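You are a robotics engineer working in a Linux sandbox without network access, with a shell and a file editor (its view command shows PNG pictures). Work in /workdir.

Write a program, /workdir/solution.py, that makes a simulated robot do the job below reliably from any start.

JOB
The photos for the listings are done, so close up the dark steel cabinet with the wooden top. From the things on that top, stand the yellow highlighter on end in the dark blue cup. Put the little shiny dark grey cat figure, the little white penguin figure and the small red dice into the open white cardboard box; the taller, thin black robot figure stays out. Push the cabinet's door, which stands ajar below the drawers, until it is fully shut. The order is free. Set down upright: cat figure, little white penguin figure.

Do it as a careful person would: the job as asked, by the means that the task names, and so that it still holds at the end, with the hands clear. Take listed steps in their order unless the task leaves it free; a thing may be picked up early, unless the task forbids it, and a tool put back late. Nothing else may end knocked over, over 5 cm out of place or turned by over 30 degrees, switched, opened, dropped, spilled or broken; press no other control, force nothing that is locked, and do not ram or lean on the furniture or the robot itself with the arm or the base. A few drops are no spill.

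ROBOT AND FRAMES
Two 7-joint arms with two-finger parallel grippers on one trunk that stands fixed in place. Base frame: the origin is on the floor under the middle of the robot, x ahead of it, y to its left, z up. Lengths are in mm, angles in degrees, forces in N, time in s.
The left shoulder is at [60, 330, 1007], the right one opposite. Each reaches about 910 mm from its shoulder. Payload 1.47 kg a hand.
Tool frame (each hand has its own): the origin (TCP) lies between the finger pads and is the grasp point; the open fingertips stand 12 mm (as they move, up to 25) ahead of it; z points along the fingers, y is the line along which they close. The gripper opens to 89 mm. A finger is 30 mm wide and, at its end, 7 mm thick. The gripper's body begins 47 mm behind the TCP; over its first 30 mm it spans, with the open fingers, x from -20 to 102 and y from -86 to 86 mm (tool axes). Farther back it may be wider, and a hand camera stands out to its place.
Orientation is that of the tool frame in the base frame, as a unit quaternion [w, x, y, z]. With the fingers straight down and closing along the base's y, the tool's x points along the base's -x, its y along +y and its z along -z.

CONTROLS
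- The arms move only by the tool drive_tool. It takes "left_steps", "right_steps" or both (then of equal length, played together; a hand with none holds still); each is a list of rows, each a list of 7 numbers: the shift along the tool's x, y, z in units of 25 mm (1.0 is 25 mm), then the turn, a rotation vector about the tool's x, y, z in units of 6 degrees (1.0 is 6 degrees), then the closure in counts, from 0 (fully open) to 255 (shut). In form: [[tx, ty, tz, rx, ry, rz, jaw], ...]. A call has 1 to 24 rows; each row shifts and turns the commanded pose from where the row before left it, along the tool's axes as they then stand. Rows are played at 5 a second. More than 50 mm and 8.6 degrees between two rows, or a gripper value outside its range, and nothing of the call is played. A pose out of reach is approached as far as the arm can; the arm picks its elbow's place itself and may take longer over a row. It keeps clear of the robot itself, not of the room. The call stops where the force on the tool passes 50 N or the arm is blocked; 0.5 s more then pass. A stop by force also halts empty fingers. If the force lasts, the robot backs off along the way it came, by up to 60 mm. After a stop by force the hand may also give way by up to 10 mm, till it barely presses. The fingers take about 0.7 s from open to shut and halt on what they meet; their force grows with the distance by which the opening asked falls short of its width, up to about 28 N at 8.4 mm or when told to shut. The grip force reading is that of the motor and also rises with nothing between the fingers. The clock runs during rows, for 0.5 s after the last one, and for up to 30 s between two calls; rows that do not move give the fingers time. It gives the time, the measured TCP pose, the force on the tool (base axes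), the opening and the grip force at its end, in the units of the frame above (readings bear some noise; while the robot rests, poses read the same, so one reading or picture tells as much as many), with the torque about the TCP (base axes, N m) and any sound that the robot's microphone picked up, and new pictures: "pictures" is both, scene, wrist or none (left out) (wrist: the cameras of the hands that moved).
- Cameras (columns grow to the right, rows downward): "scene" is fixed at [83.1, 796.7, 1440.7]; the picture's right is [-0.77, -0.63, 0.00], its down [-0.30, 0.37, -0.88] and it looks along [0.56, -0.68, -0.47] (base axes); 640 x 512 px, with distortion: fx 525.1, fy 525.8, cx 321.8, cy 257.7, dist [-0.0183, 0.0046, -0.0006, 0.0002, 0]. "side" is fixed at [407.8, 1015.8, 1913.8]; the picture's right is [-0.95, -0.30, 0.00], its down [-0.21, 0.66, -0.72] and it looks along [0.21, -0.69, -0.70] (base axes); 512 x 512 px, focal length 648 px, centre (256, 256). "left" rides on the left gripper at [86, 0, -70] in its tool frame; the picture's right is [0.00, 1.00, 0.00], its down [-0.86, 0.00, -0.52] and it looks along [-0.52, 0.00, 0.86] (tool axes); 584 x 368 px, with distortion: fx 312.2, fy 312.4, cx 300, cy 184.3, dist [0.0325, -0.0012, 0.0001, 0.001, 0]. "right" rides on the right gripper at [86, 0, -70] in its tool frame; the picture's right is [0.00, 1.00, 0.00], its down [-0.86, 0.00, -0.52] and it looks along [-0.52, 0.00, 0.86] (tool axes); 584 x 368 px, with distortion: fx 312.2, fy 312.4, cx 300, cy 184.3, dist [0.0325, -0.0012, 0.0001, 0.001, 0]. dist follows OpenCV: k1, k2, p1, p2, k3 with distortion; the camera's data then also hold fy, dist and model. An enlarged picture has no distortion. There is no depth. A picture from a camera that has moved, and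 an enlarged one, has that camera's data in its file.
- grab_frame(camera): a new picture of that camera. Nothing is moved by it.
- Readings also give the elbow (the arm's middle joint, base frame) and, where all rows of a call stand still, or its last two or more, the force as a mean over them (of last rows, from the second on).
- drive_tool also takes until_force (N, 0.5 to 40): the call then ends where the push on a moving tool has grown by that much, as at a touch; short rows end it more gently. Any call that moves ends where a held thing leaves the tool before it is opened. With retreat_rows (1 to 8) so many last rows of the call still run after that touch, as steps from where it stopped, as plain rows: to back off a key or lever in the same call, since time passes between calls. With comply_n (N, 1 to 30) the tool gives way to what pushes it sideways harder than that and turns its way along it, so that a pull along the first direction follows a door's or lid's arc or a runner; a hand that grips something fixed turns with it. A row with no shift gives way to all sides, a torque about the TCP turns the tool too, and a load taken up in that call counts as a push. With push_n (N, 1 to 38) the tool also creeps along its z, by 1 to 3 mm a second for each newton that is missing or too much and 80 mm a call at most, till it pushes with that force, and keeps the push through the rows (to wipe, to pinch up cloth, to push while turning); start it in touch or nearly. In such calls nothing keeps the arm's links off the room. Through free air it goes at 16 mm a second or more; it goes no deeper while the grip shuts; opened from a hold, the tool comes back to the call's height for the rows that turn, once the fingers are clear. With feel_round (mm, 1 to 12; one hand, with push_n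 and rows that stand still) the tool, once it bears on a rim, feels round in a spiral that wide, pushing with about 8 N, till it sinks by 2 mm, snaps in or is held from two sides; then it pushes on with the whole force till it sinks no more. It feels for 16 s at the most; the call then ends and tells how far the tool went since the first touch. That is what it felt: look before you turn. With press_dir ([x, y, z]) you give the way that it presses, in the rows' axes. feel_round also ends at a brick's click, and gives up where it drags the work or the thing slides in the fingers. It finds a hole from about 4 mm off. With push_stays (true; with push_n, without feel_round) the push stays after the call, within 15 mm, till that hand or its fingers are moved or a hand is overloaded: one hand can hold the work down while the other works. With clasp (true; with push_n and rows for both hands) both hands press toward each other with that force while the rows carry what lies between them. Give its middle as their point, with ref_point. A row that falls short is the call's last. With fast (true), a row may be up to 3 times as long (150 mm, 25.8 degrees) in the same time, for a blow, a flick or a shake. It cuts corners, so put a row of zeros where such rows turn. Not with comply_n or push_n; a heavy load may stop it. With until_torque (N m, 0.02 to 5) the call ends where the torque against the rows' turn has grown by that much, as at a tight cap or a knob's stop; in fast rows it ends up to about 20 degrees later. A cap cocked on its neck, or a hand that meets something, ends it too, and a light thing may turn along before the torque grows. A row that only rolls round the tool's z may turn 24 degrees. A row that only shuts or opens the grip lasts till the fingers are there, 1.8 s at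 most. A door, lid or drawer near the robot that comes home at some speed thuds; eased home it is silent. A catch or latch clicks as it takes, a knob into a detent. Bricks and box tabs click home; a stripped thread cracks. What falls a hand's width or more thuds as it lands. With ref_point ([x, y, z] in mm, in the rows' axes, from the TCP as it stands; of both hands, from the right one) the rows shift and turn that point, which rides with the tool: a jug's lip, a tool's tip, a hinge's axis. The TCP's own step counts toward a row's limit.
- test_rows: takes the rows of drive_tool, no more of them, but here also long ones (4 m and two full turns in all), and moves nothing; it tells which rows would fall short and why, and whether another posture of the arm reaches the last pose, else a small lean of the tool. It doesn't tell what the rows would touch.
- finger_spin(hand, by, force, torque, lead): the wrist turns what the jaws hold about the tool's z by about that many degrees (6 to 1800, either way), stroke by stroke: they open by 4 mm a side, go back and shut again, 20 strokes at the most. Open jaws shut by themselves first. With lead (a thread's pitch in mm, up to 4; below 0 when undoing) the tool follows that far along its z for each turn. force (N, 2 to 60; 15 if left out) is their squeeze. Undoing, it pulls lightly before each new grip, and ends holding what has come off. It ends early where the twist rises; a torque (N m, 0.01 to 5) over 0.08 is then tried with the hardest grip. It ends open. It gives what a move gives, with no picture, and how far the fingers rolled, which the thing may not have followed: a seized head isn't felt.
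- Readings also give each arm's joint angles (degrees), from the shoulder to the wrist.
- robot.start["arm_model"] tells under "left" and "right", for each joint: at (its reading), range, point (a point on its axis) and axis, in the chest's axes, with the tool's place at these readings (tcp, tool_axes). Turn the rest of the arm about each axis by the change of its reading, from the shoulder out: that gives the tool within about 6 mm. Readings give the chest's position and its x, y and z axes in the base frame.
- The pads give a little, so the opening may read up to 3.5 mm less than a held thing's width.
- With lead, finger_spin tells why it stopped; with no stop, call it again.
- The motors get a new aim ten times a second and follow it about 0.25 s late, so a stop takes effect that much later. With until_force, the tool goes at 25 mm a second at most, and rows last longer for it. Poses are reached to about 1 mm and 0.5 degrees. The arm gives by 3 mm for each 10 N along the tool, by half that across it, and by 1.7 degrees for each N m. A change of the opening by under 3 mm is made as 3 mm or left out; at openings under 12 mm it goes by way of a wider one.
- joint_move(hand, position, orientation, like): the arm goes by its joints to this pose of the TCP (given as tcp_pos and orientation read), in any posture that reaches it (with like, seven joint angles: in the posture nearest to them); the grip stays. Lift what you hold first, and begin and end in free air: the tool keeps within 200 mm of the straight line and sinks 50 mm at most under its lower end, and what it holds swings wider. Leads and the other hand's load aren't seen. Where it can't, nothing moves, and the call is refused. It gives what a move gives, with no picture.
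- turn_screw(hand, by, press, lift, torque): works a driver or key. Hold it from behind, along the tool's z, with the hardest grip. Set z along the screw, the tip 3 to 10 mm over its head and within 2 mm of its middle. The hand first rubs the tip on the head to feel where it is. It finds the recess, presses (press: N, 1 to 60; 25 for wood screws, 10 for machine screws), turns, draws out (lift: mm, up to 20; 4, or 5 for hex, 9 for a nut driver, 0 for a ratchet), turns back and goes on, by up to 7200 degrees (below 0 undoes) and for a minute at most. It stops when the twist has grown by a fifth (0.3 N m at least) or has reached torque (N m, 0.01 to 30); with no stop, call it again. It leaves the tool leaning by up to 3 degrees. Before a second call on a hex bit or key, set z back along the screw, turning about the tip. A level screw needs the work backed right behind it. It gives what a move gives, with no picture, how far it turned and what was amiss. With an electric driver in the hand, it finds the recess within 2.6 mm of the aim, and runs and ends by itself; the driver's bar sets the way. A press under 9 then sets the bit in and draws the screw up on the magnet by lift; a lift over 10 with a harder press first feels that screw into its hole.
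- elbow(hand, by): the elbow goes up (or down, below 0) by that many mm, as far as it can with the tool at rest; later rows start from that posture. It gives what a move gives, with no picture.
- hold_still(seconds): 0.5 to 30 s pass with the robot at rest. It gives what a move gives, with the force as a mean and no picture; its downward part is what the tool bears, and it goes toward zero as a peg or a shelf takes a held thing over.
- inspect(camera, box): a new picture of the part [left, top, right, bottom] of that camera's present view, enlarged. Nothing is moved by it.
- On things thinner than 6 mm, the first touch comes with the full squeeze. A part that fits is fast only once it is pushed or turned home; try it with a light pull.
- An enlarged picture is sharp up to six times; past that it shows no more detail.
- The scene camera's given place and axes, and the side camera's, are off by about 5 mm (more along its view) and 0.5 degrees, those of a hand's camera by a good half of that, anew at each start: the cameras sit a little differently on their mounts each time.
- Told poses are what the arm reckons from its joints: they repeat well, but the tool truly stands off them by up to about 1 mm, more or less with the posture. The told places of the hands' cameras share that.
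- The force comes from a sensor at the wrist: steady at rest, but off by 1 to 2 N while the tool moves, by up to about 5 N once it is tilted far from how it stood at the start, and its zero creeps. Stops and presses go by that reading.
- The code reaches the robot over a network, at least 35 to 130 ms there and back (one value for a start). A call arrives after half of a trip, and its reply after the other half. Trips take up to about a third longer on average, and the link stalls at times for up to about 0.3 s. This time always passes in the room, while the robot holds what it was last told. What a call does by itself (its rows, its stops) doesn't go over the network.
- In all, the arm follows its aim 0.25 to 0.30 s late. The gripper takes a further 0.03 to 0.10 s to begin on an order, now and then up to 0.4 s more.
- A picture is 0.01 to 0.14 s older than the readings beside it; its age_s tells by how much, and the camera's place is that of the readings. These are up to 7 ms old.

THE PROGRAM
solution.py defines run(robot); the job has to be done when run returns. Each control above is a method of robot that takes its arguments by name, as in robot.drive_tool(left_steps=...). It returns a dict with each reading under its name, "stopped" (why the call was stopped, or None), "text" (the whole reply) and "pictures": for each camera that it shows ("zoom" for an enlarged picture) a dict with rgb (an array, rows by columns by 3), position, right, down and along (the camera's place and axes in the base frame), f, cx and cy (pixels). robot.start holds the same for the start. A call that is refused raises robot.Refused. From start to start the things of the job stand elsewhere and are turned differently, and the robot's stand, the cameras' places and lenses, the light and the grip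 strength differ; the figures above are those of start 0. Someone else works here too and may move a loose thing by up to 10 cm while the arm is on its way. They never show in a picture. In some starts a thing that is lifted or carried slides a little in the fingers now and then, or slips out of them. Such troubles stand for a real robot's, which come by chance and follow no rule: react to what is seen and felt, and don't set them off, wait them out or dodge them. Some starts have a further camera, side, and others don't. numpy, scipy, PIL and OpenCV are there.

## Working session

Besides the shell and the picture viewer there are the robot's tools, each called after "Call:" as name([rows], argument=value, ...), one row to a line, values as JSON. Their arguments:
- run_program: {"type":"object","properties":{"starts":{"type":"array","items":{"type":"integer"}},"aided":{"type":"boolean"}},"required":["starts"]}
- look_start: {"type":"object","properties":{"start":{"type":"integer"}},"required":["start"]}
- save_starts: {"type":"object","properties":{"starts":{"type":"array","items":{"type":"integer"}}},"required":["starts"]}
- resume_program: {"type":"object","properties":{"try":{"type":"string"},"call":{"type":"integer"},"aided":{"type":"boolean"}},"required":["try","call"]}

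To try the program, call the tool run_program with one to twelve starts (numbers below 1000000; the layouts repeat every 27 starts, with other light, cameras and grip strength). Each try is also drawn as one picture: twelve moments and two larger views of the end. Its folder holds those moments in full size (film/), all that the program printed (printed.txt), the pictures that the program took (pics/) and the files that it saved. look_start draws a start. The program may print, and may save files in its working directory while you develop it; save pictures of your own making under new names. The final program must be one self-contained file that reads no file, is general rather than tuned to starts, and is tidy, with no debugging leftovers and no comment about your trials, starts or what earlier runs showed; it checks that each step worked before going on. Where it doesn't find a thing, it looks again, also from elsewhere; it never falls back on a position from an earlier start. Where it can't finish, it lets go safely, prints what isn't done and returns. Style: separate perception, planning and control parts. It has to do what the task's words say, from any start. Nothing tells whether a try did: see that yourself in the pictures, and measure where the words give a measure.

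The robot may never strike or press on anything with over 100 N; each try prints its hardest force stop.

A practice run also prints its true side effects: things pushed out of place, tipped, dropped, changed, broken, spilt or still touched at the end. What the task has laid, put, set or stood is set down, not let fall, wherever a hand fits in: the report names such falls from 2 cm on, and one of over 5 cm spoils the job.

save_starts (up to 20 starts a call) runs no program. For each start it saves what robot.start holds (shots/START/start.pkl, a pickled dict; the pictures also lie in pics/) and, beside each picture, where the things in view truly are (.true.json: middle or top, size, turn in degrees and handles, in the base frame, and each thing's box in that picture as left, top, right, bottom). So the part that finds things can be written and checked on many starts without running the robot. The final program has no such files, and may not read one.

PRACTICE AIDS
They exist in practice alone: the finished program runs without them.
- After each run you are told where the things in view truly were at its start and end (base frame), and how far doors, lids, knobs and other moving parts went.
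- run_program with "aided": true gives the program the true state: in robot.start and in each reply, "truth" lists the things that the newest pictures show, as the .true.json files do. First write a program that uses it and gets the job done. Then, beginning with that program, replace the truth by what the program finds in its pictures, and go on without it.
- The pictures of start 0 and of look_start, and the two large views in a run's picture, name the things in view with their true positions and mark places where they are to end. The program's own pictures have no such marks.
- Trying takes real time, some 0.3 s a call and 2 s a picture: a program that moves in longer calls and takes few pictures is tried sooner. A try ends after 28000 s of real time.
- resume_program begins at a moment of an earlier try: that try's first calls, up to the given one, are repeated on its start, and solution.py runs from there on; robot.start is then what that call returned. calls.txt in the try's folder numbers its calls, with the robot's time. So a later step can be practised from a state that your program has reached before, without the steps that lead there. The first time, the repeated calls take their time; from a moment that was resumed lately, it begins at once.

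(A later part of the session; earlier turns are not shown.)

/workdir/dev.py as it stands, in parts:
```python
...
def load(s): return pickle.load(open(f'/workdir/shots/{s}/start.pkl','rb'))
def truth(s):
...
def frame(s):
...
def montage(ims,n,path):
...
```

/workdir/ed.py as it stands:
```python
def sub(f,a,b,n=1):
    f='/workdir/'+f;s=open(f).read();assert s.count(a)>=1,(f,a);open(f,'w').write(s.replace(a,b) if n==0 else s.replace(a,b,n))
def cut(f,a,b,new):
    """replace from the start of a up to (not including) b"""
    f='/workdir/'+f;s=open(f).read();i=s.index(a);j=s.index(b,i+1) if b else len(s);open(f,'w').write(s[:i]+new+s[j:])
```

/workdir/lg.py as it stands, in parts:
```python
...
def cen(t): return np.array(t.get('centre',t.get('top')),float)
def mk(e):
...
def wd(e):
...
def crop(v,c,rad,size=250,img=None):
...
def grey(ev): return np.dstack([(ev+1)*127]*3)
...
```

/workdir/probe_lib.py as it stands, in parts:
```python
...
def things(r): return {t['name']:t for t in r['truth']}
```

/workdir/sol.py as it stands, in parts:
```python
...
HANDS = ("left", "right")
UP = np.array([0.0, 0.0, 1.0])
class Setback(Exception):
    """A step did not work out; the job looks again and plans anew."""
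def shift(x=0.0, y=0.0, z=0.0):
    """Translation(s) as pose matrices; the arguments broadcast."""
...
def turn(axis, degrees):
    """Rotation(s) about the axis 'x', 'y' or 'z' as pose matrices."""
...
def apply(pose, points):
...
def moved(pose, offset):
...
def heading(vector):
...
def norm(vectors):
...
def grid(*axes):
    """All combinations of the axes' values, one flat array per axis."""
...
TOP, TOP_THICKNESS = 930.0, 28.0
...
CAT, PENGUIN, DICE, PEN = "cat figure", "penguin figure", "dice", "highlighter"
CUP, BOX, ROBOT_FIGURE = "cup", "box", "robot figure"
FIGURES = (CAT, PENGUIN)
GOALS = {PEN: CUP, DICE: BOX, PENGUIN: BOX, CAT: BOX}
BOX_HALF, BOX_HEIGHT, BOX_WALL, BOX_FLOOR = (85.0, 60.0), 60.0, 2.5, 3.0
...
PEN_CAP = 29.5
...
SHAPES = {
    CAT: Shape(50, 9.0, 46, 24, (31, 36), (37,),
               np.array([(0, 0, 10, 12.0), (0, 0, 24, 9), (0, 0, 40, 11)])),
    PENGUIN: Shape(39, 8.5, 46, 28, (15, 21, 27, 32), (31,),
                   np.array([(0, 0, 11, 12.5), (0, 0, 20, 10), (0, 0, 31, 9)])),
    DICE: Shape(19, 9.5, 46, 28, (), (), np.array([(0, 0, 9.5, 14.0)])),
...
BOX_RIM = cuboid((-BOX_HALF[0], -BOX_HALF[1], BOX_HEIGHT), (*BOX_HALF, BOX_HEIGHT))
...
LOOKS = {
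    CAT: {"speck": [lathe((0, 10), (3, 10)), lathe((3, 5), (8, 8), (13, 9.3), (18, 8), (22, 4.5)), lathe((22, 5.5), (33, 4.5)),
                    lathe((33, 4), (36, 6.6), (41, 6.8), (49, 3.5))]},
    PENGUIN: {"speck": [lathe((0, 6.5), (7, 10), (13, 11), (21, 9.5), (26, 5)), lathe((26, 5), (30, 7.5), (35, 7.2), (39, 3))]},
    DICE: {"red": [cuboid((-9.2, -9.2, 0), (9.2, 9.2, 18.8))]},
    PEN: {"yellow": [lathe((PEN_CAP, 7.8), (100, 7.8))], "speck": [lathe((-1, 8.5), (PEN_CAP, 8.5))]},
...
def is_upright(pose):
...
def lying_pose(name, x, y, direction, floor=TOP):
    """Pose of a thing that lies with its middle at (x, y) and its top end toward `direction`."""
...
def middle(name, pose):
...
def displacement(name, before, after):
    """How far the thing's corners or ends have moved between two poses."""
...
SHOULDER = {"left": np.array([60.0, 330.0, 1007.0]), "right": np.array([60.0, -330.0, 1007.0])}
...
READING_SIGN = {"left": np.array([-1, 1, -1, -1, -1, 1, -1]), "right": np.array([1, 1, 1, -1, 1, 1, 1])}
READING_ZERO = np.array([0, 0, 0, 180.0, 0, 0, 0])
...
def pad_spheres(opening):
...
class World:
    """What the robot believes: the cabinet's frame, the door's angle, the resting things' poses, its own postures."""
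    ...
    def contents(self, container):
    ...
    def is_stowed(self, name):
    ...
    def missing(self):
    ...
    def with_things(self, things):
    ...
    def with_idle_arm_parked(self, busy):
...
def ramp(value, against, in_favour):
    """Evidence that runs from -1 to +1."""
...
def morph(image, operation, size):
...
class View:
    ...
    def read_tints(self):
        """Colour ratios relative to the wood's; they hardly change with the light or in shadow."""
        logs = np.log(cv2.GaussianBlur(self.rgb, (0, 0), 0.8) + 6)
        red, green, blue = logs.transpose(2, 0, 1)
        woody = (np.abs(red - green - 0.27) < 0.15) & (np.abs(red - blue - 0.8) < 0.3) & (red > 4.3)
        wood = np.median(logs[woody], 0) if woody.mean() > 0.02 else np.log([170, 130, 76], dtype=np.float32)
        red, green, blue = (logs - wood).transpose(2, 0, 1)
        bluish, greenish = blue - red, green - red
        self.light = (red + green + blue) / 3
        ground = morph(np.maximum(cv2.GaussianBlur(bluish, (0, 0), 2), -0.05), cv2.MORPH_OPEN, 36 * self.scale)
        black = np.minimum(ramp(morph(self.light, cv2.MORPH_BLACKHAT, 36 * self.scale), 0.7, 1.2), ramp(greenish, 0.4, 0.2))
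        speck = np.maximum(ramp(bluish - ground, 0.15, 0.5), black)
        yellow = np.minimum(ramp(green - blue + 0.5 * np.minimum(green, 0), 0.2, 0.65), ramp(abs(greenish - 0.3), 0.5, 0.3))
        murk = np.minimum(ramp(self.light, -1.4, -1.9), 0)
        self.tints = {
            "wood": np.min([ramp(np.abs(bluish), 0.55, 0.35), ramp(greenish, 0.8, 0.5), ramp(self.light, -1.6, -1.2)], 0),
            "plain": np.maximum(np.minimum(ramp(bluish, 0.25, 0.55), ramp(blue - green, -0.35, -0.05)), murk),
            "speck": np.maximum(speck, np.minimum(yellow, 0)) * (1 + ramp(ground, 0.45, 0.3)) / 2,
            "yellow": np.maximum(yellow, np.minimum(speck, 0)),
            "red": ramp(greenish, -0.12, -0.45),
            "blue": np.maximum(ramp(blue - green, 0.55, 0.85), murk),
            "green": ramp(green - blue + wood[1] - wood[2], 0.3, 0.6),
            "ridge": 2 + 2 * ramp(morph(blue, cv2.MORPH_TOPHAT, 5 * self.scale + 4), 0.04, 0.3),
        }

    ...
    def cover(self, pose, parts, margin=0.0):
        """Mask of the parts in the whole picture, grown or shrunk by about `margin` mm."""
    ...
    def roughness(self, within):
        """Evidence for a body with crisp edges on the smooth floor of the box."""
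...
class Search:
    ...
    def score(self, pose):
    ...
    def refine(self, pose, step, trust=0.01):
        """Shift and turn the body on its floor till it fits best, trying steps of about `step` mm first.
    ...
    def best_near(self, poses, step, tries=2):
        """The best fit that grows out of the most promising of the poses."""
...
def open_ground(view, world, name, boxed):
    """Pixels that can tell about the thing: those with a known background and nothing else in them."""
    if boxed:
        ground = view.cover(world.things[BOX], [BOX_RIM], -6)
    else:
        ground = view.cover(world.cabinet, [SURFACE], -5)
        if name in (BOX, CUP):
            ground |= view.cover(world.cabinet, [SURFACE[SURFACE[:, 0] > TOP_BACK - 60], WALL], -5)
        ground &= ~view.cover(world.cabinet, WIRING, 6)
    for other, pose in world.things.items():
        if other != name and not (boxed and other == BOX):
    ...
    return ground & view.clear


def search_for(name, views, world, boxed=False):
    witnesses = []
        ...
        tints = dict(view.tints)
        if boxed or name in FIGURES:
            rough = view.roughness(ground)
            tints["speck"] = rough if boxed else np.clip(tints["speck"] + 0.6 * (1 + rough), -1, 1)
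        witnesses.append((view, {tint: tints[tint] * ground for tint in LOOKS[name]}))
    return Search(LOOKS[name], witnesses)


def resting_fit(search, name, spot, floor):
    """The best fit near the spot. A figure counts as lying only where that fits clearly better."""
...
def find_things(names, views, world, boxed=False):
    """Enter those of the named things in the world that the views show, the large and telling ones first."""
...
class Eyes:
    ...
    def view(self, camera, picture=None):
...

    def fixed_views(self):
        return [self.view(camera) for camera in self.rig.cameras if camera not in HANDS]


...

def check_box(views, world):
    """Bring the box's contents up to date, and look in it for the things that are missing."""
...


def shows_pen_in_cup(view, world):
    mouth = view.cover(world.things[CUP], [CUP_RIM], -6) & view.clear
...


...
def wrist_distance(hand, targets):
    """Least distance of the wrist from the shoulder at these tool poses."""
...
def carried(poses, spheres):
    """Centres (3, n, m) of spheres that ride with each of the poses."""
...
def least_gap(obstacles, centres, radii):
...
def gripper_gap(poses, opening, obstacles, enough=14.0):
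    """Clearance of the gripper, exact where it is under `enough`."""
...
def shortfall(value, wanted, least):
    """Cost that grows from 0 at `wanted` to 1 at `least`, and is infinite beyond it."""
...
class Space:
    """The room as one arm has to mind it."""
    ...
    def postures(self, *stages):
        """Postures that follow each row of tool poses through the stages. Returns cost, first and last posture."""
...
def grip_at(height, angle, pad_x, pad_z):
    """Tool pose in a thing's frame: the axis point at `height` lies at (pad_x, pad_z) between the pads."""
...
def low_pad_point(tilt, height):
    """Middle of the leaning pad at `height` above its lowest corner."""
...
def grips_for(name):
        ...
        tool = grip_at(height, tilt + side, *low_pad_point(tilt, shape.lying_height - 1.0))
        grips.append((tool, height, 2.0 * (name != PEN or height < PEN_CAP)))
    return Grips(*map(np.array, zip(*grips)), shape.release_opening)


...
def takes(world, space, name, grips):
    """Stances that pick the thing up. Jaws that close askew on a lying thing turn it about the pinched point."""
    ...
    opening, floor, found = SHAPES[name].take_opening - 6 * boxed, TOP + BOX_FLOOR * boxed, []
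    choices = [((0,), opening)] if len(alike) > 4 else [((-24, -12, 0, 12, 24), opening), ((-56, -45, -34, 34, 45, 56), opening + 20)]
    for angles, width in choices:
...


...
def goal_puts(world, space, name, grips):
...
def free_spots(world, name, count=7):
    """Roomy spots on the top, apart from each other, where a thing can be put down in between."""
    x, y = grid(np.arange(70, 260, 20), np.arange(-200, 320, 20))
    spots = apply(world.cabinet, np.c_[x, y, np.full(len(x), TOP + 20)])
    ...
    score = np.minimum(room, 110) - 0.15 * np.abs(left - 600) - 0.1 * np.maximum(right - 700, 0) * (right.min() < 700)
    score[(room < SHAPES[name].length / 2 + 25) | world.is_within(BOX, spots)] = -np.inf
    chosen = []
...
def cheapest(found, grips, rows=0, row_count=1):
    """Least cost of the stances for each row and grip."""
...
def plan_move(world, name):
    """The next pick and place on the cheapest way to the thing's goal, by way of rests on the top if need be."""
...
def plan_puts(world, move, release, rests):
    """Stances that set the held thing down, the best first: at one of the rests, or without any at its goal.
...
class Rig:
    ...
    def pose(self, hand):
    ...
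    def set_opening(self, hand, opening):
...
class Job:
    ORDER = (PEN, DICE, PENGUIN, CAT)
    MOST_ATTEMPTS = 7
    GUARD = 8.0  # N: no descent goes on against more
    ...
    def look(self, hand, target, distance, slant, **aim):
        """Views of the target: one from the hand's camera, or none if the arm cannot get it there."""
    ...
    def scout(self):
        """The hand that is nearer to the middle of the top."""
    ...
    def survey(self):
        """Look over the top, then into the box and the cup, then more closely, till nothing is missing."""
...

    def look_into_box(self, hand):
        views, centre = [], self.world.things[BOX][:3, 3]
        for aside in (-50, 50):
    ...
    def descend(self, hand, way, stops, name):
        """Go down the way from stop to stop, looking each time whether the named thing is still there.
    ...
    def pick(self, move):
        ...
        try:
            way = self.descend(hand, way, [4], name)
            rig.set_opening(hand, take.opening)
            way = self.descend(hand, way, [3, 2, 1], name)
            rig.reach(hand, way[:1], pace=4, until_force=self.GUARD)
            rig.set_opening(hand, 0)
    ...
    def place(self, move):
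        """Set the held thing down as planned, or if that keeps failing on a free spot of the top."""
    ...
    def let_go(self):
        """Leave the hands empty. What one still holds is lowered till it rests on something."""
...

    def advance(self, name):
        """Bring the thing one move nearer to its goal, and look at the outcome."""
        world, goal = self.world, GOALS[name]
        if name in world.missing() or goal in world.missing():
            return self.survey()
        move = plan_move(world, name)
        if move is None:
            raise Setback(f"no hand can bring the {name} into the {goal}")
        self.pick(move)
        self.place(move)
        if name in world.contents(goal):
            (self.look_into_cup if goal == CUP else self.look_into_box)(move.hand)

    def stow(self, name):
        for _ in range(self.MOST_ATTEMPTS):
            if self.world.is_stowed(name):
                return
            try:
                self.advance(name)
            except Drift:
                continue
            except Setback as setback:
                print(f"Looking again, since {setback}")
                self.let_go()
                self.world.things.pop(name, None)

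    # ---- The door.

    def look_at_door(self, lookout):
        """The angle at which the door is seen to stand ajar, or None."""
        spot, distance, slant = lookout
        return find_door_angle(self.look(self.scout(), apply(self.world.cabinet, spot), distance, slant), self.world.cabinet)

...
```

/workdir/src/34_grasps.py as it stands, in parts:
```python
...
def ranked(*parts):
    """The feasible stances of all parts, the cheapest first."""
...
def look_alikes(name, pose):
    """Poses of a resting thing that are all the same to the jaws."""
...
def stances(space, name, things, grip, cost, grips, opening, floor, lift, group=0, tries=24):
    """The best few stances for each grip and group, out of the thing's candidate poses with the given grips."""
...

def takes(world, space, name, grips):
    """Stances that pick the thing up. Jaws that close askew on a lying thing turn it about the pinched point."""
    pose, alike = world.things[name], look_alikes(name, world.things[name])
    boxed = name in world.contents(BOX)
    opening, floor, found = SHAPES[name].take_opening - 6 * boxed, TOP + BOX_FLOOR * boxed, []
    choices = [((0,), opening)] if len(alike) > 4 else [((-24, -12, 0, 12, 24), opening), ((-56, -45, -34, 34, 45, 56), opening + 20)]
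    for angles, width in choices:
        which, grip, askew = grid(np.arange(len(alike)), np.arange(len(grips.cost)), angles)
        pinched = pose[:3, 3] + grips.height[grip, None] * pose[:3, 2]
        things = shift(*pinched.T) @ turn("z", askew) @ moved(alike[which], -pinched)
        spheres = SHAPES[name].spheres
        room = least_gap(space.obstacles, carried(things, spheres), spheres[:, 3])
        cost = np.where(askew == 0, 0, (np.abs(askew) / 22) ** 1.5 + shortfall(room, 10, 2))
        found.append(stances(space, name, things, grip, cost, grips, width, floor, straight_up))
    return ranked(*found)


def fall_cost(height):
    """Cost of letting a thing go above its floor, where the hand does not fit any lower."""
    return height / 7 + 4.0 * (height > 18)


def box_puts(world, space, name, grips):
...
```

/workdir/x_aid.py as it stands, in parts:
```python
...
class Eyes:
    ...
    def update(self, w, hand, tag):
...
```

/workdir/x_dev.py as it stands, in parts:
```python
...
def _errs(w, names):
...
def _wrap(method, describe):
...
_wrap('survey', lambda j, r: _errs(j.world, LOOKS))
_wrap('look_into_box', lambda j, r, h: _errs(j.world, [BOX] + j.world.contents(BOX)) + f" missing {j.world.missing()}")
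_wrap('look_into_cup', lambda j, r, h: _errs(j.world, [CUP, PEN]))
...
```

View /workdir/v/a.png

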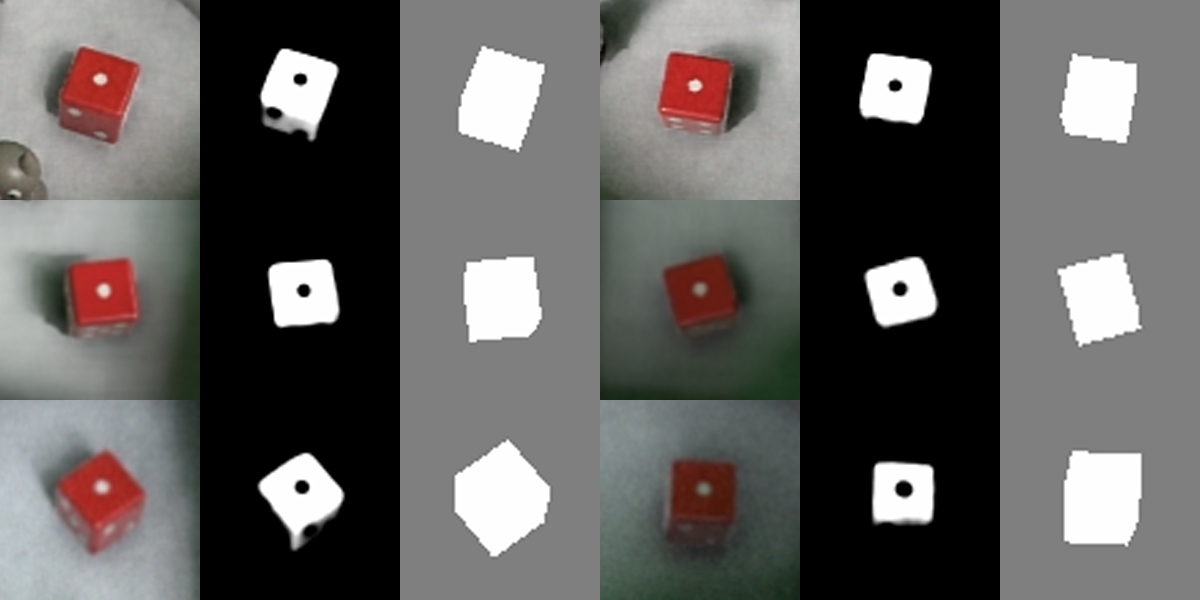

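```bash
cd /workdir && cat > e1.py <<'E'
from ed import *
# --- models
sub('src/10_models.py','46, 24, (31, 36), (37,),','46, 24, (36, 41), (37.5, 16),')
sub('src/10_models.py','46, 28, (15, 21, 27, 32), (31,),','46, 28, (14, 34), (34, 14),')
# --- tints
sub('src/24_views.py','''            "red": ramp(greenish, -0.12, -0.45),
''','''            "red": morph(ramp(greenish, -0.12, -0.45), cv2.MORPH_CLOSE, 4 * self.scale),
            "pink": morph(ramp(greenish, 0.15, -0.1), cv2.MORPH_CLOSE, 4 * self.scale),
''')
sub('src/26_finding.py','''        if boxed or name in FIGURES:
            rough = view.roughness(ground)
            tints["speck"] = rough if boxed else np.clip(tints["speck"] + 0.6 * (1 + rough), -1, 1)
''','''        if boxed:
            tints.update(speck=view.roughness(ground), red=tints["pink"])
        elif name in FIGURES:
            tints["speck"] = np.clip(tints["speck"] + 0.6 * (1 + view.roughness(ground)), -1, 1)
''')
# --- grips
sub('src/34_grasps.py','''        grips.append((tool, height, 2.0 * (name != PEN or height < PEN_CAP)))''','''        grips.append((tool, height, 2.0 * (height < PEN_CAP) if name == PEN else 1.0 + 1.5 * (tilt < -30)))''')
sub('src/34_grasps.py','''    choices = [((0,), opening)] if len(alike) > 4 else''','''    choices = [((0,), opening)] if name in FIGURES else''')
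sub('src/34_grasps.py','np.arange(70, 260, 20), np.arange(-200, 320, 20)','np.arange(90, 280, 20), np.arange(-200, 320, 20)')
sub('src/34_grasps.py','''    score[(room <''','''    score -= 0.8 * np.maximum(150 - x, 0)
    score[(room <''')
E
python3 e1.py; python3 build.py lib; cat > off.py <<'E'
import os,dev,time,sys
from sol import *
np.set_printoptions(precision=1,suppress=True,linewidth=170)
NAMES={CAT:'little cat figure',PENGUIN:'little penguin figure',DICE:'dice',PEN:'highlighter',CUP:'pen cup',BOX:'open white box'}
WIDTH={CAT:15,PENGUIN:16,DICE:19,PEN:16}
def world(s):
    p,R,a=dev.frame(s);th=dev.truth(s);d=dev.load(s)
    w=World(shift(*p)@turn('z',a),{});w.door_angle=25
    for n,k in NAMES.items():
        t=th.get(k) or th.get({'pen cup':'brush cup','open white box':'open box'}[k]) or dict(top=[260,640,0],yaw=0);c=t.get('centre',t.get('top'))
        w.things[n]=lying_pose(n,c[0],c[1],t['yaw']+180) if n==PEN else shift(c[0],c[1],TOP)@turn('z',t['yaw'])
    w.things[ROBOT_FIGURE]=w.cabinet@shift(291,330,TOP)
    for h in HANDS: w.postures[h]=np.radians(READING_ZERO+READING_SIGN[h]*np.array(d[h+'_joint angles']))
    return w
def tilt(T): return f"{np.degrees(np.arccos(-T[2,2]))*np.sign(T[2,0]+1e-9):.0f}"
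def play(w,todo,out):
    todo=list(todo);ok=True
    for it in range(10):
        if not todo: break
        n=todo[0];m=plan_move(w,n)
        if m is None: out.append(n[:3]+' NONE');todo.pop(0);ok=False;continue
        w=w.with_idle_arm_parked(m.hand);w=w.with_things({k:v for k,v in w.things.items() if k!=n})
        low=n==PENGUIN and apply(m.grip,(0,0,15))[2]<22
        p=plan_puts(w,m,(24 if low else WIDTH[n])+9,[] if m.rest is None else [m.rest])
        if not len(p.cost): out.append(n[:3]+' NOPUT');todo.pop(0);ok=False;continue
        drop=p.thing[0][2,3]-TOP-3
        out.append(f"{n[:3]} {m.hand[0]}{'' if m.rest is None else '*'} {m.cost:.1f} t{tilt(m.takes.way[0,0])},{tilt(p.way[0,0])}"+(f' d{drop:.0f}' if n==DICE and drop>1 else ''))
        w.things[n]=p.thing[0]
        if m.rest is None: todo.pop(0)
    return w,ok and not todo
ORD={'a':[PEN,DICE,PENGUIN,CAT],'b':[PEN,PENGUIN,CAT,DICE],'c':[PEN,CAT,PENGUIN,DICE]}[os.getenv('ORD','a')]
if __name__=='__main__':
  for s in [int(a) for a in sys.argv[1:]] or range(27):
    out=[];t=time.time();w=world(s);play(w,ORD,out)
    print(s,f"B{norm(w.things[BOX][:3,3]-SHOULDER['left']):.0f}",' | '.join(out),f'{time.time()-t:.0f}s',flush=True)
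E
export OMP_NUM_THREADS=1 OPENBLAS_NUM_THREADS=1; (python3 off.py $(seq 0 13) > v/o1.txt &  python3 off.py $(seq 14 26) > v/o2.txt; wait); cat v/o1.txt v/o2.txt
```

```text
0 B860 hig l 3.6 t60,-18 | dic l 3.1 t41,41 d12 | pen l 2.4 t48,48 | cat l 1.3 t48,48 6s
1 B897 hig l 4.0 t60,-18 | dic l 4.1 t48,48 d17 | pen l 3.1 t55,55 | cat l 2.2 t41,41 5s
2 B598 hig l 3.3 t48,-30 | dic l 0.0 t0,0 | pen l 0.0 t0,0 | cat l 0.0 t0,0 5s
3 B547 hig l 2.7 t60,-14 | dic l 0.1 t25,25 | pen l 0.0 t0,0 | cat l 0.0 t15,15 5s
4 B788 hig l 5.6 t48,-34 | dic l 0.6 t25,25 | pen l 0.7 t41,41 | cat l 0.5 t48,48 13s
5 B614 hig l 4.9 t-38,28 | dic l 0.2 t0,0 | pen l 0.0 t0,0 | cat l 0.0 t0,0 6s
6 B786 hig r 9.1 t-38,44 | dic l 0.3 t34,34 | pen l 1.0 t55,55 | cat r 1.0 t41,41 14s
7 B858 hig l 2.5 t60,-14 | dic l 7.3 t41,41 d12 | pen l 3.4 t48,48 | cat l 1.0 t41,41 7s
8 B857 hig l 2.1 t60,-14 | dic l 2.4 t34,34 d6 | pen r 1.6 t48,48 | cat l 0.5 t41,41 9s
9 B482 hig l 4.5 t-38,28 | dic l 2.1 t15,15 | pen l 0.0 t0,0 | cat l 0.0 t15,15 5s
10 B825 hig r 3.3 t60,-18 | dic l 1.6 t34,34 d6 | pen r 3.4 t55,55 | cat l 0.3 t34,34 10s
11 B789 hig l 2.1 t60,-14 | dic r 3.2 t41,41 d12 | pen l 0.8 t48,48 | cat l 0.8 t48,48 13s
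12 B836 hig r 3.2 t60,-14 | dic l 2.8 t41,41 | pen l 1.1 t48,48 | cat r 0.8 t41,41 10s
13 B897 hig l 3.6 t60,-18 | dic l 4.6 t48,48 d17 | pen l 2.8 t48,48 | cat r* 5.9 t34,34 | cat l 2.7 t41,41 5s
14 B855 hig l 3.6 t60,-18 | dic l 4.3 t41,41 d12 | pen l 1.3 t41,41 | cat l 3.3 t55,55 7s
15 B804 hig r 5.2 t60,-26 | dic r 0.5 t34,34 | pen r 0.6 t34,34 | cat r 0.3 t41,41 18s
16 B630 hig l 4.1 t48,-30 | dic l 0.5 t15,15 | pen l 0.0 t15,15 | cat l 0.0 t0,0 5s
17 B869 hig l 6.2 t-38,28 | dic l 4.5 t41,41 d12 | pen l 3.8 t41,41 | cat l 2.6 t41,41 6s
18 B858 hig l 2.1 t60,-14 | dic l 3.0 t48,48 d6 | pen l 1.6 t48,48 | cat l 0.9 t48,48 6s
19 B876 hig l 3.0 t60,-22 | dic l 3.2 t41,41 d12 | pen l 1.8 t41,41 | cat l 1.4 t55,55 5s
20 B610 hig l 3.7 t48,-30 | dic l 0.0 t0,0 | pen l 0.2 t25,25 | cat l 0.0 t0,0 5s
21 B883 hig l 4.0 t60,-18 | dic r* 7.5 t41,41 | dic l 4.2 t41,41 d17 | pen l 3.8 t48,48 | cat l 2.0 t41,41 6s
22 B871 hig l 2.1 t60,-14 | dic l 3.8 t48,48 d17 | pen l 2.7 t41,41 | cat l 2.4 t55,55 5s
23 B503 hig l* 5.1 t-20,-20 | hig l 2.1 t60,-14 | dic l 0.0 t0,0 | pen l 0.0 t0,0 | cat l 0.0 t0,0 6s
24 B816 hig NONE | dic l 1.2 t34,34 | pen l 0.9 t41,41 | cat l 0.5 t48,48 9s
25 B577 hig l* 5.1 t0,0 | hig l 2.1 t60,-14 | dic l 0.1 t25,25 | pen l 0.0 t0,0 | cat l 0.0 t15,15 6s
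26 B729 hig l 3.6 t60,-18 | dic l 0.1 t25,25 | pen l 1.3 t55,55 | cat l 0.3 t34,34 5s
```

```bash
cd /workdir && export OMP_NUM_THREADS=1 OPENBLAS_NUM_THREADS=1; (ORD=b python3 off.py 0 1 7 13 14 17 19 21 22 > v/o1.txt & ORD=c python3 off.py 0 1 7 13 14 17 19 21 22 > v/o2.txt; wait); cat v/o1.txt; echo; cat v/o2.txt; cat > t25.py <<'E'
from off import *
w=world(24);I=np.linalg.inv(w.cabinet)
for n,p in w.things.items(): print(n,apply(I,middle(n,p)),heading((I@p)[:3,2 if n==PEN else 0]).round(),[int(norm(middle(n,p)-SHOULDER[h])) for h in HANDS])
g=grips_for(PEN)
for h in HANDS:
    sp=Space(w.with_idle_arm_parked(h),h,without=(PEN,))
    print(h,cheapest(takes(w,sp,PEN,g),g)[0].reshape(4,14));print(cheapest(goal_puts(w,sp,PEN,g),g)[0].reshape(4,14))
E
python3 t25.py; ls shots/24/pics
```

```text
0 B860 hig l 3.6 t60,-18 | pen l 1.1 t41,41 | cat l 0.8 t48,48 | dic l 3.7 t41,41 d12 6s
1 B897 hig l 4.0 t60,-18 | pen l 1.8 t48,48 | cat l 1.7 t48,48 | dic l 11.8 t55,55 d26 4s
7 B858 hig l 2.5 t60,-14 | pen l 3.1 t48,48 | cat l 0.8 t41,41 | dic l 7.3 t48,48 d17 7s
13 B897 hig l 3.6 t60,-18 | pen l 1.9 t48,48 | cat r* 4.9 t34,34 | cat l 1.7 t48,48 | dic l 7.7 t41,41 d17 5s
14 B855 hig l 3.6 t60,-18 | pen l 0.9 t41,41 | cat l 2.9 t55,55 | dic l 4.9 t41,41 d12 7s
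17 B869 hig l 6.2 t-38,28 | pen l 1.7 t41,41 | cat l 1.8 t41,41 | dic l 7.1 t48,48 d17 6s
19 B876 hig l 3.0 t60,-22 | pen l 1.1 t48,48 | cat l 0.8 t48,48 | dic l 4.1 t41,41 d17 6s
21 B883 hig l 4.0 t60,-18 | pen l 1.8 t41,41 | cat l 2.0 t41,41 | dic r* 10.8 t41,41 | dic l 7.4 t48,48 d17 6s
22 B871 hig l 2.1 t60,-14 | pen l 1.3 t48,48 | cat l 2.0 t55,55 | dic l 5.8 t41,41 d17 6s

0 B860 hig l 3.6 t60,-18 | cat l 0.6 t48,48 | pen l 1.1 t41,41 | dic l 3.7 t41,41 d12 6s
1 B897 hig l 4.0 t60,-18 | cat l 1.3 t48,48 | pen l 3.5 t41,41 | dic l 8.1 t55,55 d17 4s
7 B858 hig l 2.5 t60,-14 | cat l 0.8 t41,41 | pen l 3.1 t48,48 | dic l 8.4 t48,48 d17 7s
13 B897 hig l 3.6 t60,-18 | cat r* 4.6 t34,34 | cat l 1.4 t48,48 | pen l 3.4 t41,41 | dic l 7.6 t41,41 d17 5s
14 B855 hig l 3.6 t60,-18 | cat l 2.5 t55,55 | pen l 0.9 t41,41 | dic l 4.9 t41,41 d12 7s
17 B869 hig l 6.2 t-38,28 | cat l 1.3 t41,41 | pen l 1.7 t41,41 | dic l 7.1 t48,48 d17 6s
19 B876 hig l 3.0 t60,-22 | cat l 0.7 t48,48 | pen l 1.4 t41,41 | dic l 4.0 t41,41 d12 6s
21 B883 hig l 4.0 t60,-18 | cat l 1.3 t41,41 | pen l 3.9 t48,48 | dic r* 10.4 t41,41 | dic l 7.1 t41,41 d17 6s
22 B871 hig l 2.1 t60,-14 | cat l 1.1 t55,55 | pen l 2.4 t48,48 | dic l 5.8 t41,41 d17 6s
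cat figure [  67. -225.  955.] 11.0 [715, 611]
penguin figure [  29.  -261.   949.5] 86.0 [709, 563]
dice [106.   69.  939.5] -156.0 [624, 799]
highlighter [285.  -54.  937.5] 89.0 [830, 881]
cup [188. -89. 930.] 36.0 [753, 779]
box [309. 124. 930.] 123.0 [816, 994]
robot figure [291.  330.  967.5] 0.0 [800, 1110]
left [[inf inf inf inf inf inf inf inf inf inf inf inf inf inf]
 [inf inf inf inf inf inf inf inf inf inf inf inf inf inf]
 [inf inf inf inf inf inf inf inf inf inf inf inf inf inf]
 [inf inf inf inf inf inf inf inf inf inf inf inf inf inf]]
[[ inf  4.5  inf 10.3  inf  inf 10.3  inf  5.2  inf  3.3  inf  3.6  inf]
 [ inf  inf  inf  inf  inf  inf  inf  inf  inf  inf 11.   inf 10.4  inf]
 [ inf  inf  inf  inf  inf  inf  inf  inf  inf  inf  inf  inf  inf  inf]
 [ 3.8  inf  9.1  inf  inf  inf  inf  9.1  inf  4.1  inf  3.   inf  2.7]]
right [[inf inf inf inf inf inf inf inf inf inf inf inf inf inf]
 [inf inf inf inf inf inf inf inf inf inf inf inf inf inf]
 [inf inf inf inf inf inf inf inf inf inf inf inf inf inf]
 [inf inf inf inf inf inf inf inf inf inf inf inf inf inf]]
[[ inf  5.3  inf 10.3  inf  inf 10.3  inf  5.9  inf  4.5  inf  5.8  inf]
 [ inf  inf  inf  inf  inf  inf  inf  inf  inf  inf 12.8  inf 13.2  inf]
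 [ inf  inf  inf  inf  inf  inf  inf  inf  inf  inf  inf  inf  inf  inf]
 [ 4.3  inf  9.1  inf  inf  inf  inf  9.1  inf  4.7  inf  3.7  inf  4.2]]
000_left.json
000_left.png
000_left.true.json
000_right.json
000_right.png
000_right.true.json
000_scene.json
000_scene.png
000_scene.true.json
000_side.json
000_side.png
000_side.true.json
```

```bash
cd /workdir && cat > t26.py <<'E'
from off import *
w=world(24);I=np.linalg.inv(w.cabinet);pose=w.things[PEN]
print(w.cabinet[:3,3],heading(w.cabinet[:3,0]))
for h in HANDS:
    sp=Space(w.with_idle_arm_parked(h),h,without=(PEN,));rows=[]
    height,tilt,side,askew,roll=grid(np.arange(8,95,8.),np.arange(-50,66,5.),(-90,90),np.arange(-70,71,7.),(-12,0,12))
    px,pz=np.array([low_pad_point(t,6.5) for t in tilt]).T
    pin=pose[:3,3]+height[:,None]*pose[:3,2]
    for flip in (0,180):
        T=shift(*pin.T)@turn('z',askew)@moved(pose@turn('z',flip+roll),-pin[:,None].squeeze()) if 0 else None
        th=shift(*pin.T)@turn('z',askew)@moved(pose@turn('z',flip+roll),-pin)
        tools=th@grip_at(height,tilt+side,px,pz)
        k=np.flatnonzero((tools[:,2,2]<-0.2)&(wrist_distance(h,tools)<643)&(np.abs(np.degrees(np.arccos(-tools[:,2,2]))-abs(tilt))<14))
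        op=np.where(abs(askew[k])>30,62,42)
        gap=np.where(op==42,gripper_gap(tools[k],42,sp.obstacles),gripper_gap(tools[k],62,sp.obstacles))
        rows+=[(round(float(g),1),int(wrist_distance(h,tools[i:i+1])[0]),height[i],tilt[i],side[i],askew[i],roll[i]) for g,i in zip(gap,k) if g>0]
    rows=np.array(sorted(rows,key=lambda r:-r[0]+0.1*r[1]))
    print(h,len(rows));print(rows[:12])
    if len(rows): print(rows[rows[:,6]==0][:12])
E
python3 t26.py
```

```text
[559. 120.   0.] 0.0
left 52
[[  8.8 633.   72.   35.  -90.   28.  -12. ]
 [  5.4 609.   56.   50.  -90.   28.  -12. ]
 [  5.7 616.   64.   45.  -90.   28.  -12. ]
 [  4.8 609.   56.  -50.   90.   28.  -12. ]
 [  6.1 625.   48.   50.  -90.   21.  -12. ]
 [  7.4 638.   56.   40.  -90.   21.  -12. ]
 [  7.  636.   64.   40.  -90.   21.  -12. ]
 [  6.3 633.   72.  -35.   90.   28.  -12. ]
 [  5.  623.   72.   40.  -90.   28.  -12. ]
 [  5.1 625.   64.  -40.   90.   28.  -12. ]
 [  5.6 630.   56.   45.  -90.   21.  -12. ]
 [  5.1 625.   64.   40.  -90.   28.  -12. ]]
[]
right 0
[]
```

View /workdir/shots/24/pics/000_side.png

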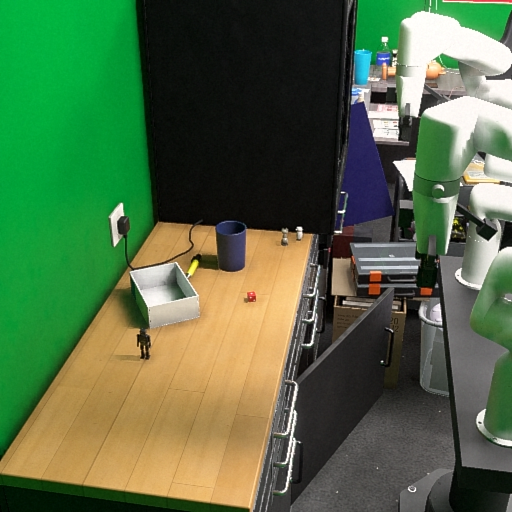

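```bash
cd /workdir && cat > t26.py <<'E'
from off import *
w=world(24);I=np.linalg.inv(w.cabinet);pose=w.things[PEN];h='left'
print(apply(I,apply(pose,[(0,0,0),(0,0,99)])),apply(I@w.things[BOX],BOX_RIM))
sp=Space(w.with_idle_arm_parked(h),h,without=(PEN,));rows=[]
height,tilt,side,askew,roll=grid(np.arange(8,100,6.),np.arange(-55,66,5.),(-90,90),np.arange(-70,71,7.),(-16,-8,0,8,16))
px,pz=np.array([low_pad_point(t,6.5) for t in tilt]).T
pin=pose[:3,3]+height[:,None]*pose[:3,2]
for flip in (0,180):
    th=shift(*pin.T)@turn('z',askew)@moved(pose@turn('z',flip+roll),-pin)
    tools=th@grip_at(height,tilt+side,px,pz)
    for a in np.unique(abs(askew)):
        k=np.flatnonzero((abs(askew)==a)&(tools[:,2,2]<-0.2)&(wrist_distance(h,tools)<643)&(np.abs(np.degrees(np.arccos(-tools[:,2,2]))-abs(tilt))<17))
        op=min(89,(16+30*np.sin(np.radians(a)))/np.cos(np.radians(a))+10)
        if not len(k): continue
        G=np.array([gripper_gap(tools[k],op,[o]) for o in sp.obstacles]);P=pad_spheres(op)
        low=(carried(tools[k],P)[2]-3.5).min(1)-TOP
        rows+=[(G[:,j].min(),G[:,j].argmin(),wrist_distance(h,tools[i:i+1])[0],height[i],tilt[i],side[i],askew[i],roll[i],low[j]) for j,i in enumerate(k) if G[:,j].min()>-12]
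rows=np.array(sorted(rows,key=lambda r:-r[0]+0.1*r[2]))
print(list(w.things),len(sp.obstacles))
for r in (0,8,16): print(rows[abs(rows[:,7])==r][:8])
E
python3 t26.py
```

```text
[[ 284.1 -103.5  937.5]
 [ 285.9   -4.5  937.5]] [[405.6  85.4 990. ]
 [405.6  85.4 990. ]
 [305.   20.  990. ]
 [305.   20.  990. ]
 [313.  228.  990. ]
 [313.  228.  990. ]
 [212.4 162.6 990. ]
 [212.4 162.6 990. ]]
['cat figure', 'penguin figure', 'dice', 'highlighter', 'cup', 'box', 'robot figure'] 17
[[ -5.7  15.  560.9  98.   60.  -90.   56.    0.    7.6]
 [ -7.5  14.  547.9  98.   65.  -90.   70.    0.    7.6]
 [ -7.5  14.  549.3  92.   65.  -90.   70.    0.    7.6]
 [ -7.5  15.  549.9  98.   65.  -90.   63.    0.    7.6]
 [ -6.5  14.  560.1  68.   60.  -90.   70.    0.    8.8]
 [ -7.1  14.  553.9  74.   65.  -90.   70.    0.    7.6]
 [ -7.5  14.  550.8  86.   65.  -90.   70.    0.    7.6]
 [ -7.5  15.  551.3  92.   65.  -90.   63.    0.    7.6]]
[[  5.   14.  636.1  62.   40.  -90.   28.   -8.    0.1]
 [  4.9  15.  636.3  44.   50.  -90.   21.   -8.   -0.1]
 [  3.1  15.  618.6  56.   50.  -90.   28.   -8.   -0.1]
 [  5.3  15.  642.6  50.   45.  -90.   21.   -8.   -0. ]
 [  4.4  15.  635.1  68.   40.  -90.   28.   -8.    0.1]
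 [  3.6  15.  631.2  38.   55.  -90.   21.   -8.   -0.2]
 [  3.   14.  627.2  56.   45.  -90.   28.   -8.    0. ]
 [  2.9  15.  626.3  62.   45.  -90.   28.   -8.    0. ]]
[[ 12.4  15.  631.3  74.   35.  -90.   21.  -16.   -3.1]
 [ 12.6  15.  639.6  56.   40.  -90.   14.  -16.   -2.7]
 [ 12.3  14.  639.8  74.   30.  -90.   21.  -16.   -3.1]
 [ 11.3  14.  632.4  68.   35.  -90.   21.  -16.   -3.1]
 [ 10.5  14.  625.9  62.   40.  -90.   21.  -16.   -3.1]
 [  9.9  14.  620.5  56.   45.  -90.   21.  -16.   -3.1]
 [ 11.7  15.  638.7  80.   30.  -90.   21.  -16.   -3.1]
 [  9.   15.  616.2  50.   50.  -90.   21.  -16.   -3.2]]
```

```bash
cd /workdir && cat > e1.py <<'E'
from ed import *
cut('src/34_grasps.py','def takes(','def fall_cost','''def takes(world, space, name, grips):
    """Stances that pick the thing up.

    Jaws that close askew on the dice or the highlighter turn it about the pinched point. On a thing that
    lies, they may also close a little rolled about its axis.
    """
    pose, alike = world.things[name], look_alikes(name, world.things[name])
    boxed, spheres, found = name in world.contents(BOX), SHAPES[name].spheres, []
    opening, floor = SHAPES[name].take_opening - 6 * boxed, TOP + BOX_FLOOR * boxed
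    choices = [((0,), opening)] if name in FIGURES else [((-24, -12, 0, 12, 24), opening), ((-56, -45, -34, 34, 45, 56), opening + 20)]
    for angles, width in choices:
        rolls = (0, -11, 11) if width == opening and not is_upright(pose) else (0,)
        which, grip, askew, roll = grid(np.arange(len(alike)), np.arange(len(grips.cost)), angles, rolls)
        pinched = pose[:3, 3] + grips.height[grip, None] * pose[:3, 2]
        things = shift(*pinched.T) @ shift(z=np.abs(roll) / 5) @ turn("z", askew) @ moved(alike[which] @ turn("z", roll), -pinched)
        room = least_gap(space.obstacles, carried(things, spheres), spheres[:, 3])
        cost = np.abs(roll) / 5 + np.where(askew == 0, 0, (np.abs(askew) / 22) ** 1.5 + shortfall(room, 10, 2))
        found.append(stances(space, name, things, grip, cost, grips, width, floor, straight_up))
    return ranked(*found)


''')
E
python3 e1.py; python3 build.py lib; python3 off.py 24 6 17; python3 t25.py | sed -n 8,11p
```

```text
24 B816 hig l 10.7 t36,-31 | dic l 1.2 t34,34 | pen l 0.9 t41,41 | cat l 0.5 t48,48 9s
6 B786 hig r 9.1 t-38,44 | dic l 0.3 t34,34 | pen l 1.0 t55,55 | cat r 1.0 t41,41 14s
17 B869 hig l 6.2 t-38,28 | dic l 4.5 t41,41 d12 | pen l 3.8 t41,41 | cat l 2.6 t41,41 5s
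left [[inf inf inf inf inf inf inf inf 5.5 inf inf inf inf inf]
 [inf 5.8 inf inf inf inf inf inf inf inf inf inf inf inf]
 [inf inf inf inf inf inf inf inf inf inf inf inf inf inf]
 [inf inf inf inf inf inf inf inf inf inf inf inf inf inf]]
```

```bash
cd /workdir && cat > e1.py <<'E'
from ed import *
cut('src/28_eyes.py','def check_box','def shows_pen','''def examined(name, views, world):
    """The figure's pose, standing or lying, as close views of its place on the top show it, or None if it is gone."""
    fit = resting_fit(search_for(name, views, world), name, middle(name, world.things[name]), TOP)
    if fit.shown < 0.25:
        return world.things[name]
    return fit.pose if fit.match > 0 else None


def check_box(views, world):
    """Keep those of the box's contents that the views bear out, and look in it for all that is missing."""
    for name in world.contents(BOX):
        fit = search_for(name, views, world, boxed=True).refine(world.things[name], 3, 0.3)
        if fit.shown > 0.25 and (fit.match < 0.3 or displacement(name, world.things[name], fit.pose) > 9):
            del world.things[name]
    find_things([name for name in world.missing() if name in GOALS], views, world, boxed=True)


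''')
sub('src/50_job.py','''    def look_into_box(self, hand):
''','''    def examine(self, name):
        """Look at a figure on the top closely, from two sides."""
        views, spot = [], middle(name, self.world.things[name])
        for slant, aside in ((12, -50), (35, 50)):
            views += self.look(self.scout(), spot, 200, slant, aside=aside, raised=9)
        pose = examined(name, views, self.world)
        if pose is None:
            raise Setback(f"the {name} is not where it was")
        self.world.things[name] = pose

    def look_into_box(self, hand):
''')
sub('src/50_job.py','''            way = self.descend(hand, way, [4], name)
            rig.set_opening(hand, take.opening)
            way = self.descend(hand, way, [3, 2, 1], name)
''','''            self.eyes.calibrate(hand)
            rig.set_opening(hand, take.opening)
            way = self.descend(hand, way, [4, 3, 2, 1], name)
''')
sub('src/28_eyes.py','''    def fixed_views(self):
''','''    def calibrate(self, hand):
        """Make sure that the hand's camera has seen the shut fingers."""
        if hand not in self.votes:
            self.view(hand)

    def fixed_views(self):
''')
cut('src/50_job.py','    def advance(self','    # ---- The door','''    def advance(self, name):
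        """Bring the thing one move nearer to its goal, and look at the outcome. Returns whether there is a way on."""
        world, goal = self.world, GOALS[name]
        if {name, goal} & set(world.missing()):
            self.survey()
        if {name, goal} & set(world.missing()) or world.is_stowed(name):
            return False
        if name in FIGURES and name not in world.contents(BOX):
            self.examine(name)
        move = plan_move(world, name)
        if move is None:
            print(f"No hand can bring the {name} into the {goal} from where it is")
            return False
        self.pick(move)
        self.place(move)
        if name in world.contents(goal):
            (self.look_into_cup if goal == CUP else self.look_into_box)(move.hand)
        return True

    def stow(self, name):
        for _ in range(self.MOST_ATTEMPTS):
            try:
                if self.world.is_stowed(name) or not self.advance(name):
                    break
            except Drift:
                continue
            except Setback as setback:
                print(f"Looking again, since {setback}")
                self.let_go()
                self.world.things.pop(name, None)

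''')
sub('src/50_job.py','MOST_ATTEMPTS = 7','MOST_ATTEMPTS = 12')
sub('x_dev.py',"_wrap('look_into_box'","_wrap('examine', lambda j, r, n: _errs(j.world, [n]))\n_wrap('look_into_box'")
E
python3 e1.py; python3 build.py lib; cat > t27.py <<'E'
from lg import *
import sol
C=pickle.load(open('v/box.pkl','rb'));ims=[]
for s,a,b,inb in C:
    if not inb: continue
    T=b['truth'];w=wd(a);views=[mk(a),mk(b)]
    for k in inb: w.things[k]=shift(*cen(T[k])[:2],TOP+3)@turn('z',T[k]['yaw'])
    out=f"{s} #{a['call']}"
    for k in inb:
        S=search_for(k,views,w,True);x,y,_=cen(T[k]);u=S.refine(w.things[k],3,0.3)
        off=[S.refine(moved(w.things[k],turn('z',a)[:3,0]*16),3,0.3) for a in range(0,360,60)]
        out+=f" | {k[:3]} U{u.score:.0f} m{u.match:.2f} {u.pose[:2,3]-(x,y)} off {max(o.match for o in off):.2f}"
        if k in FIGURES:
            l=S.best_near([lying_pose(k,x,y,yaw,TOP+3) for yaw in range(0,360,30)],6,4);out+=f" L{l.score:.0f}"
    print(out)
    if (s,a['call']) in ((3,633),(11,731),(19,214)):
        for v in views:
            c=w.things[BOX][:3,3]+20*UP;g=v.cover(w.things[BOX],[BOX_RIM],-6)&v.clear
            r=grey(v.roughness(g)*g)
            for k in inb:
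                m=v.cover(w.things[k],next(iter(LOOKS[k].values()))).astype(np.uint8);r[m>cv2.erode(m,np.ones((3,3)))]=(255,0,0)
            ims+=[crop(v,c,85,330,r)]
dev.montage(ims[:12],3,'v/a.png')
E
python3 t27.py
```

```text
3 #541 | dic U1414 m0.86 [-0.8  1.7] off 0.87
3 #587 | dic U1494 m0.86 [-1.   1.4] off 0.87 | pen U1913 m1.00 [0.4 1. ] off 1.00 L1784
3 #633 | dic U1476 m0.85 [-0.8  1.3] off 0.86 | cat U2083 m1.00 [-0.2  0.2] off 1.00 L1812 | pen U1875 m1.00 [0.5 1. ] off 1.00 L1686
3 #792 | dic U1492 m0.86 [-0.6  1.4] off 0.87 | cat U2049 m1.00 [0.1 0.2] off 1.00 L2053 | pen U1815 m0.99 [0.6 0.8] off 1.00 L1719
11 #484 | dic U1368 m0.84 [ 1.3 -1.4] off 0.83
11 #526 | dic U1080 m0.78 [ 0.3 -0.3] off 0.79 | pen U1482 m1.00 [0.3 0.5] off 1.00 L1987
11 #551 | dic U1089 m0.79 [0.5 0. ] off 0.80 | pen U1491 m0.99 [0.4 0.9] off 1.00 L1999
11 #731 | dic U1088 m0.79 [ 0.1 -0.5] off 0.80 | cat U1679 m1.00 [-0.1  0.4] off 1.00 L2133 | pen U1493 m1.00 [0.2 0.2] off 1.00 L1996
19 #98 | dic U1212 m0.75 [-0.1 -0.6] off 0.77
19 #214 | dic U1182 m0.71 [-0.5  0.5] off 0.72 | cat U1502 m1.00 [1.8 0.7] off 1.00 L1320
```

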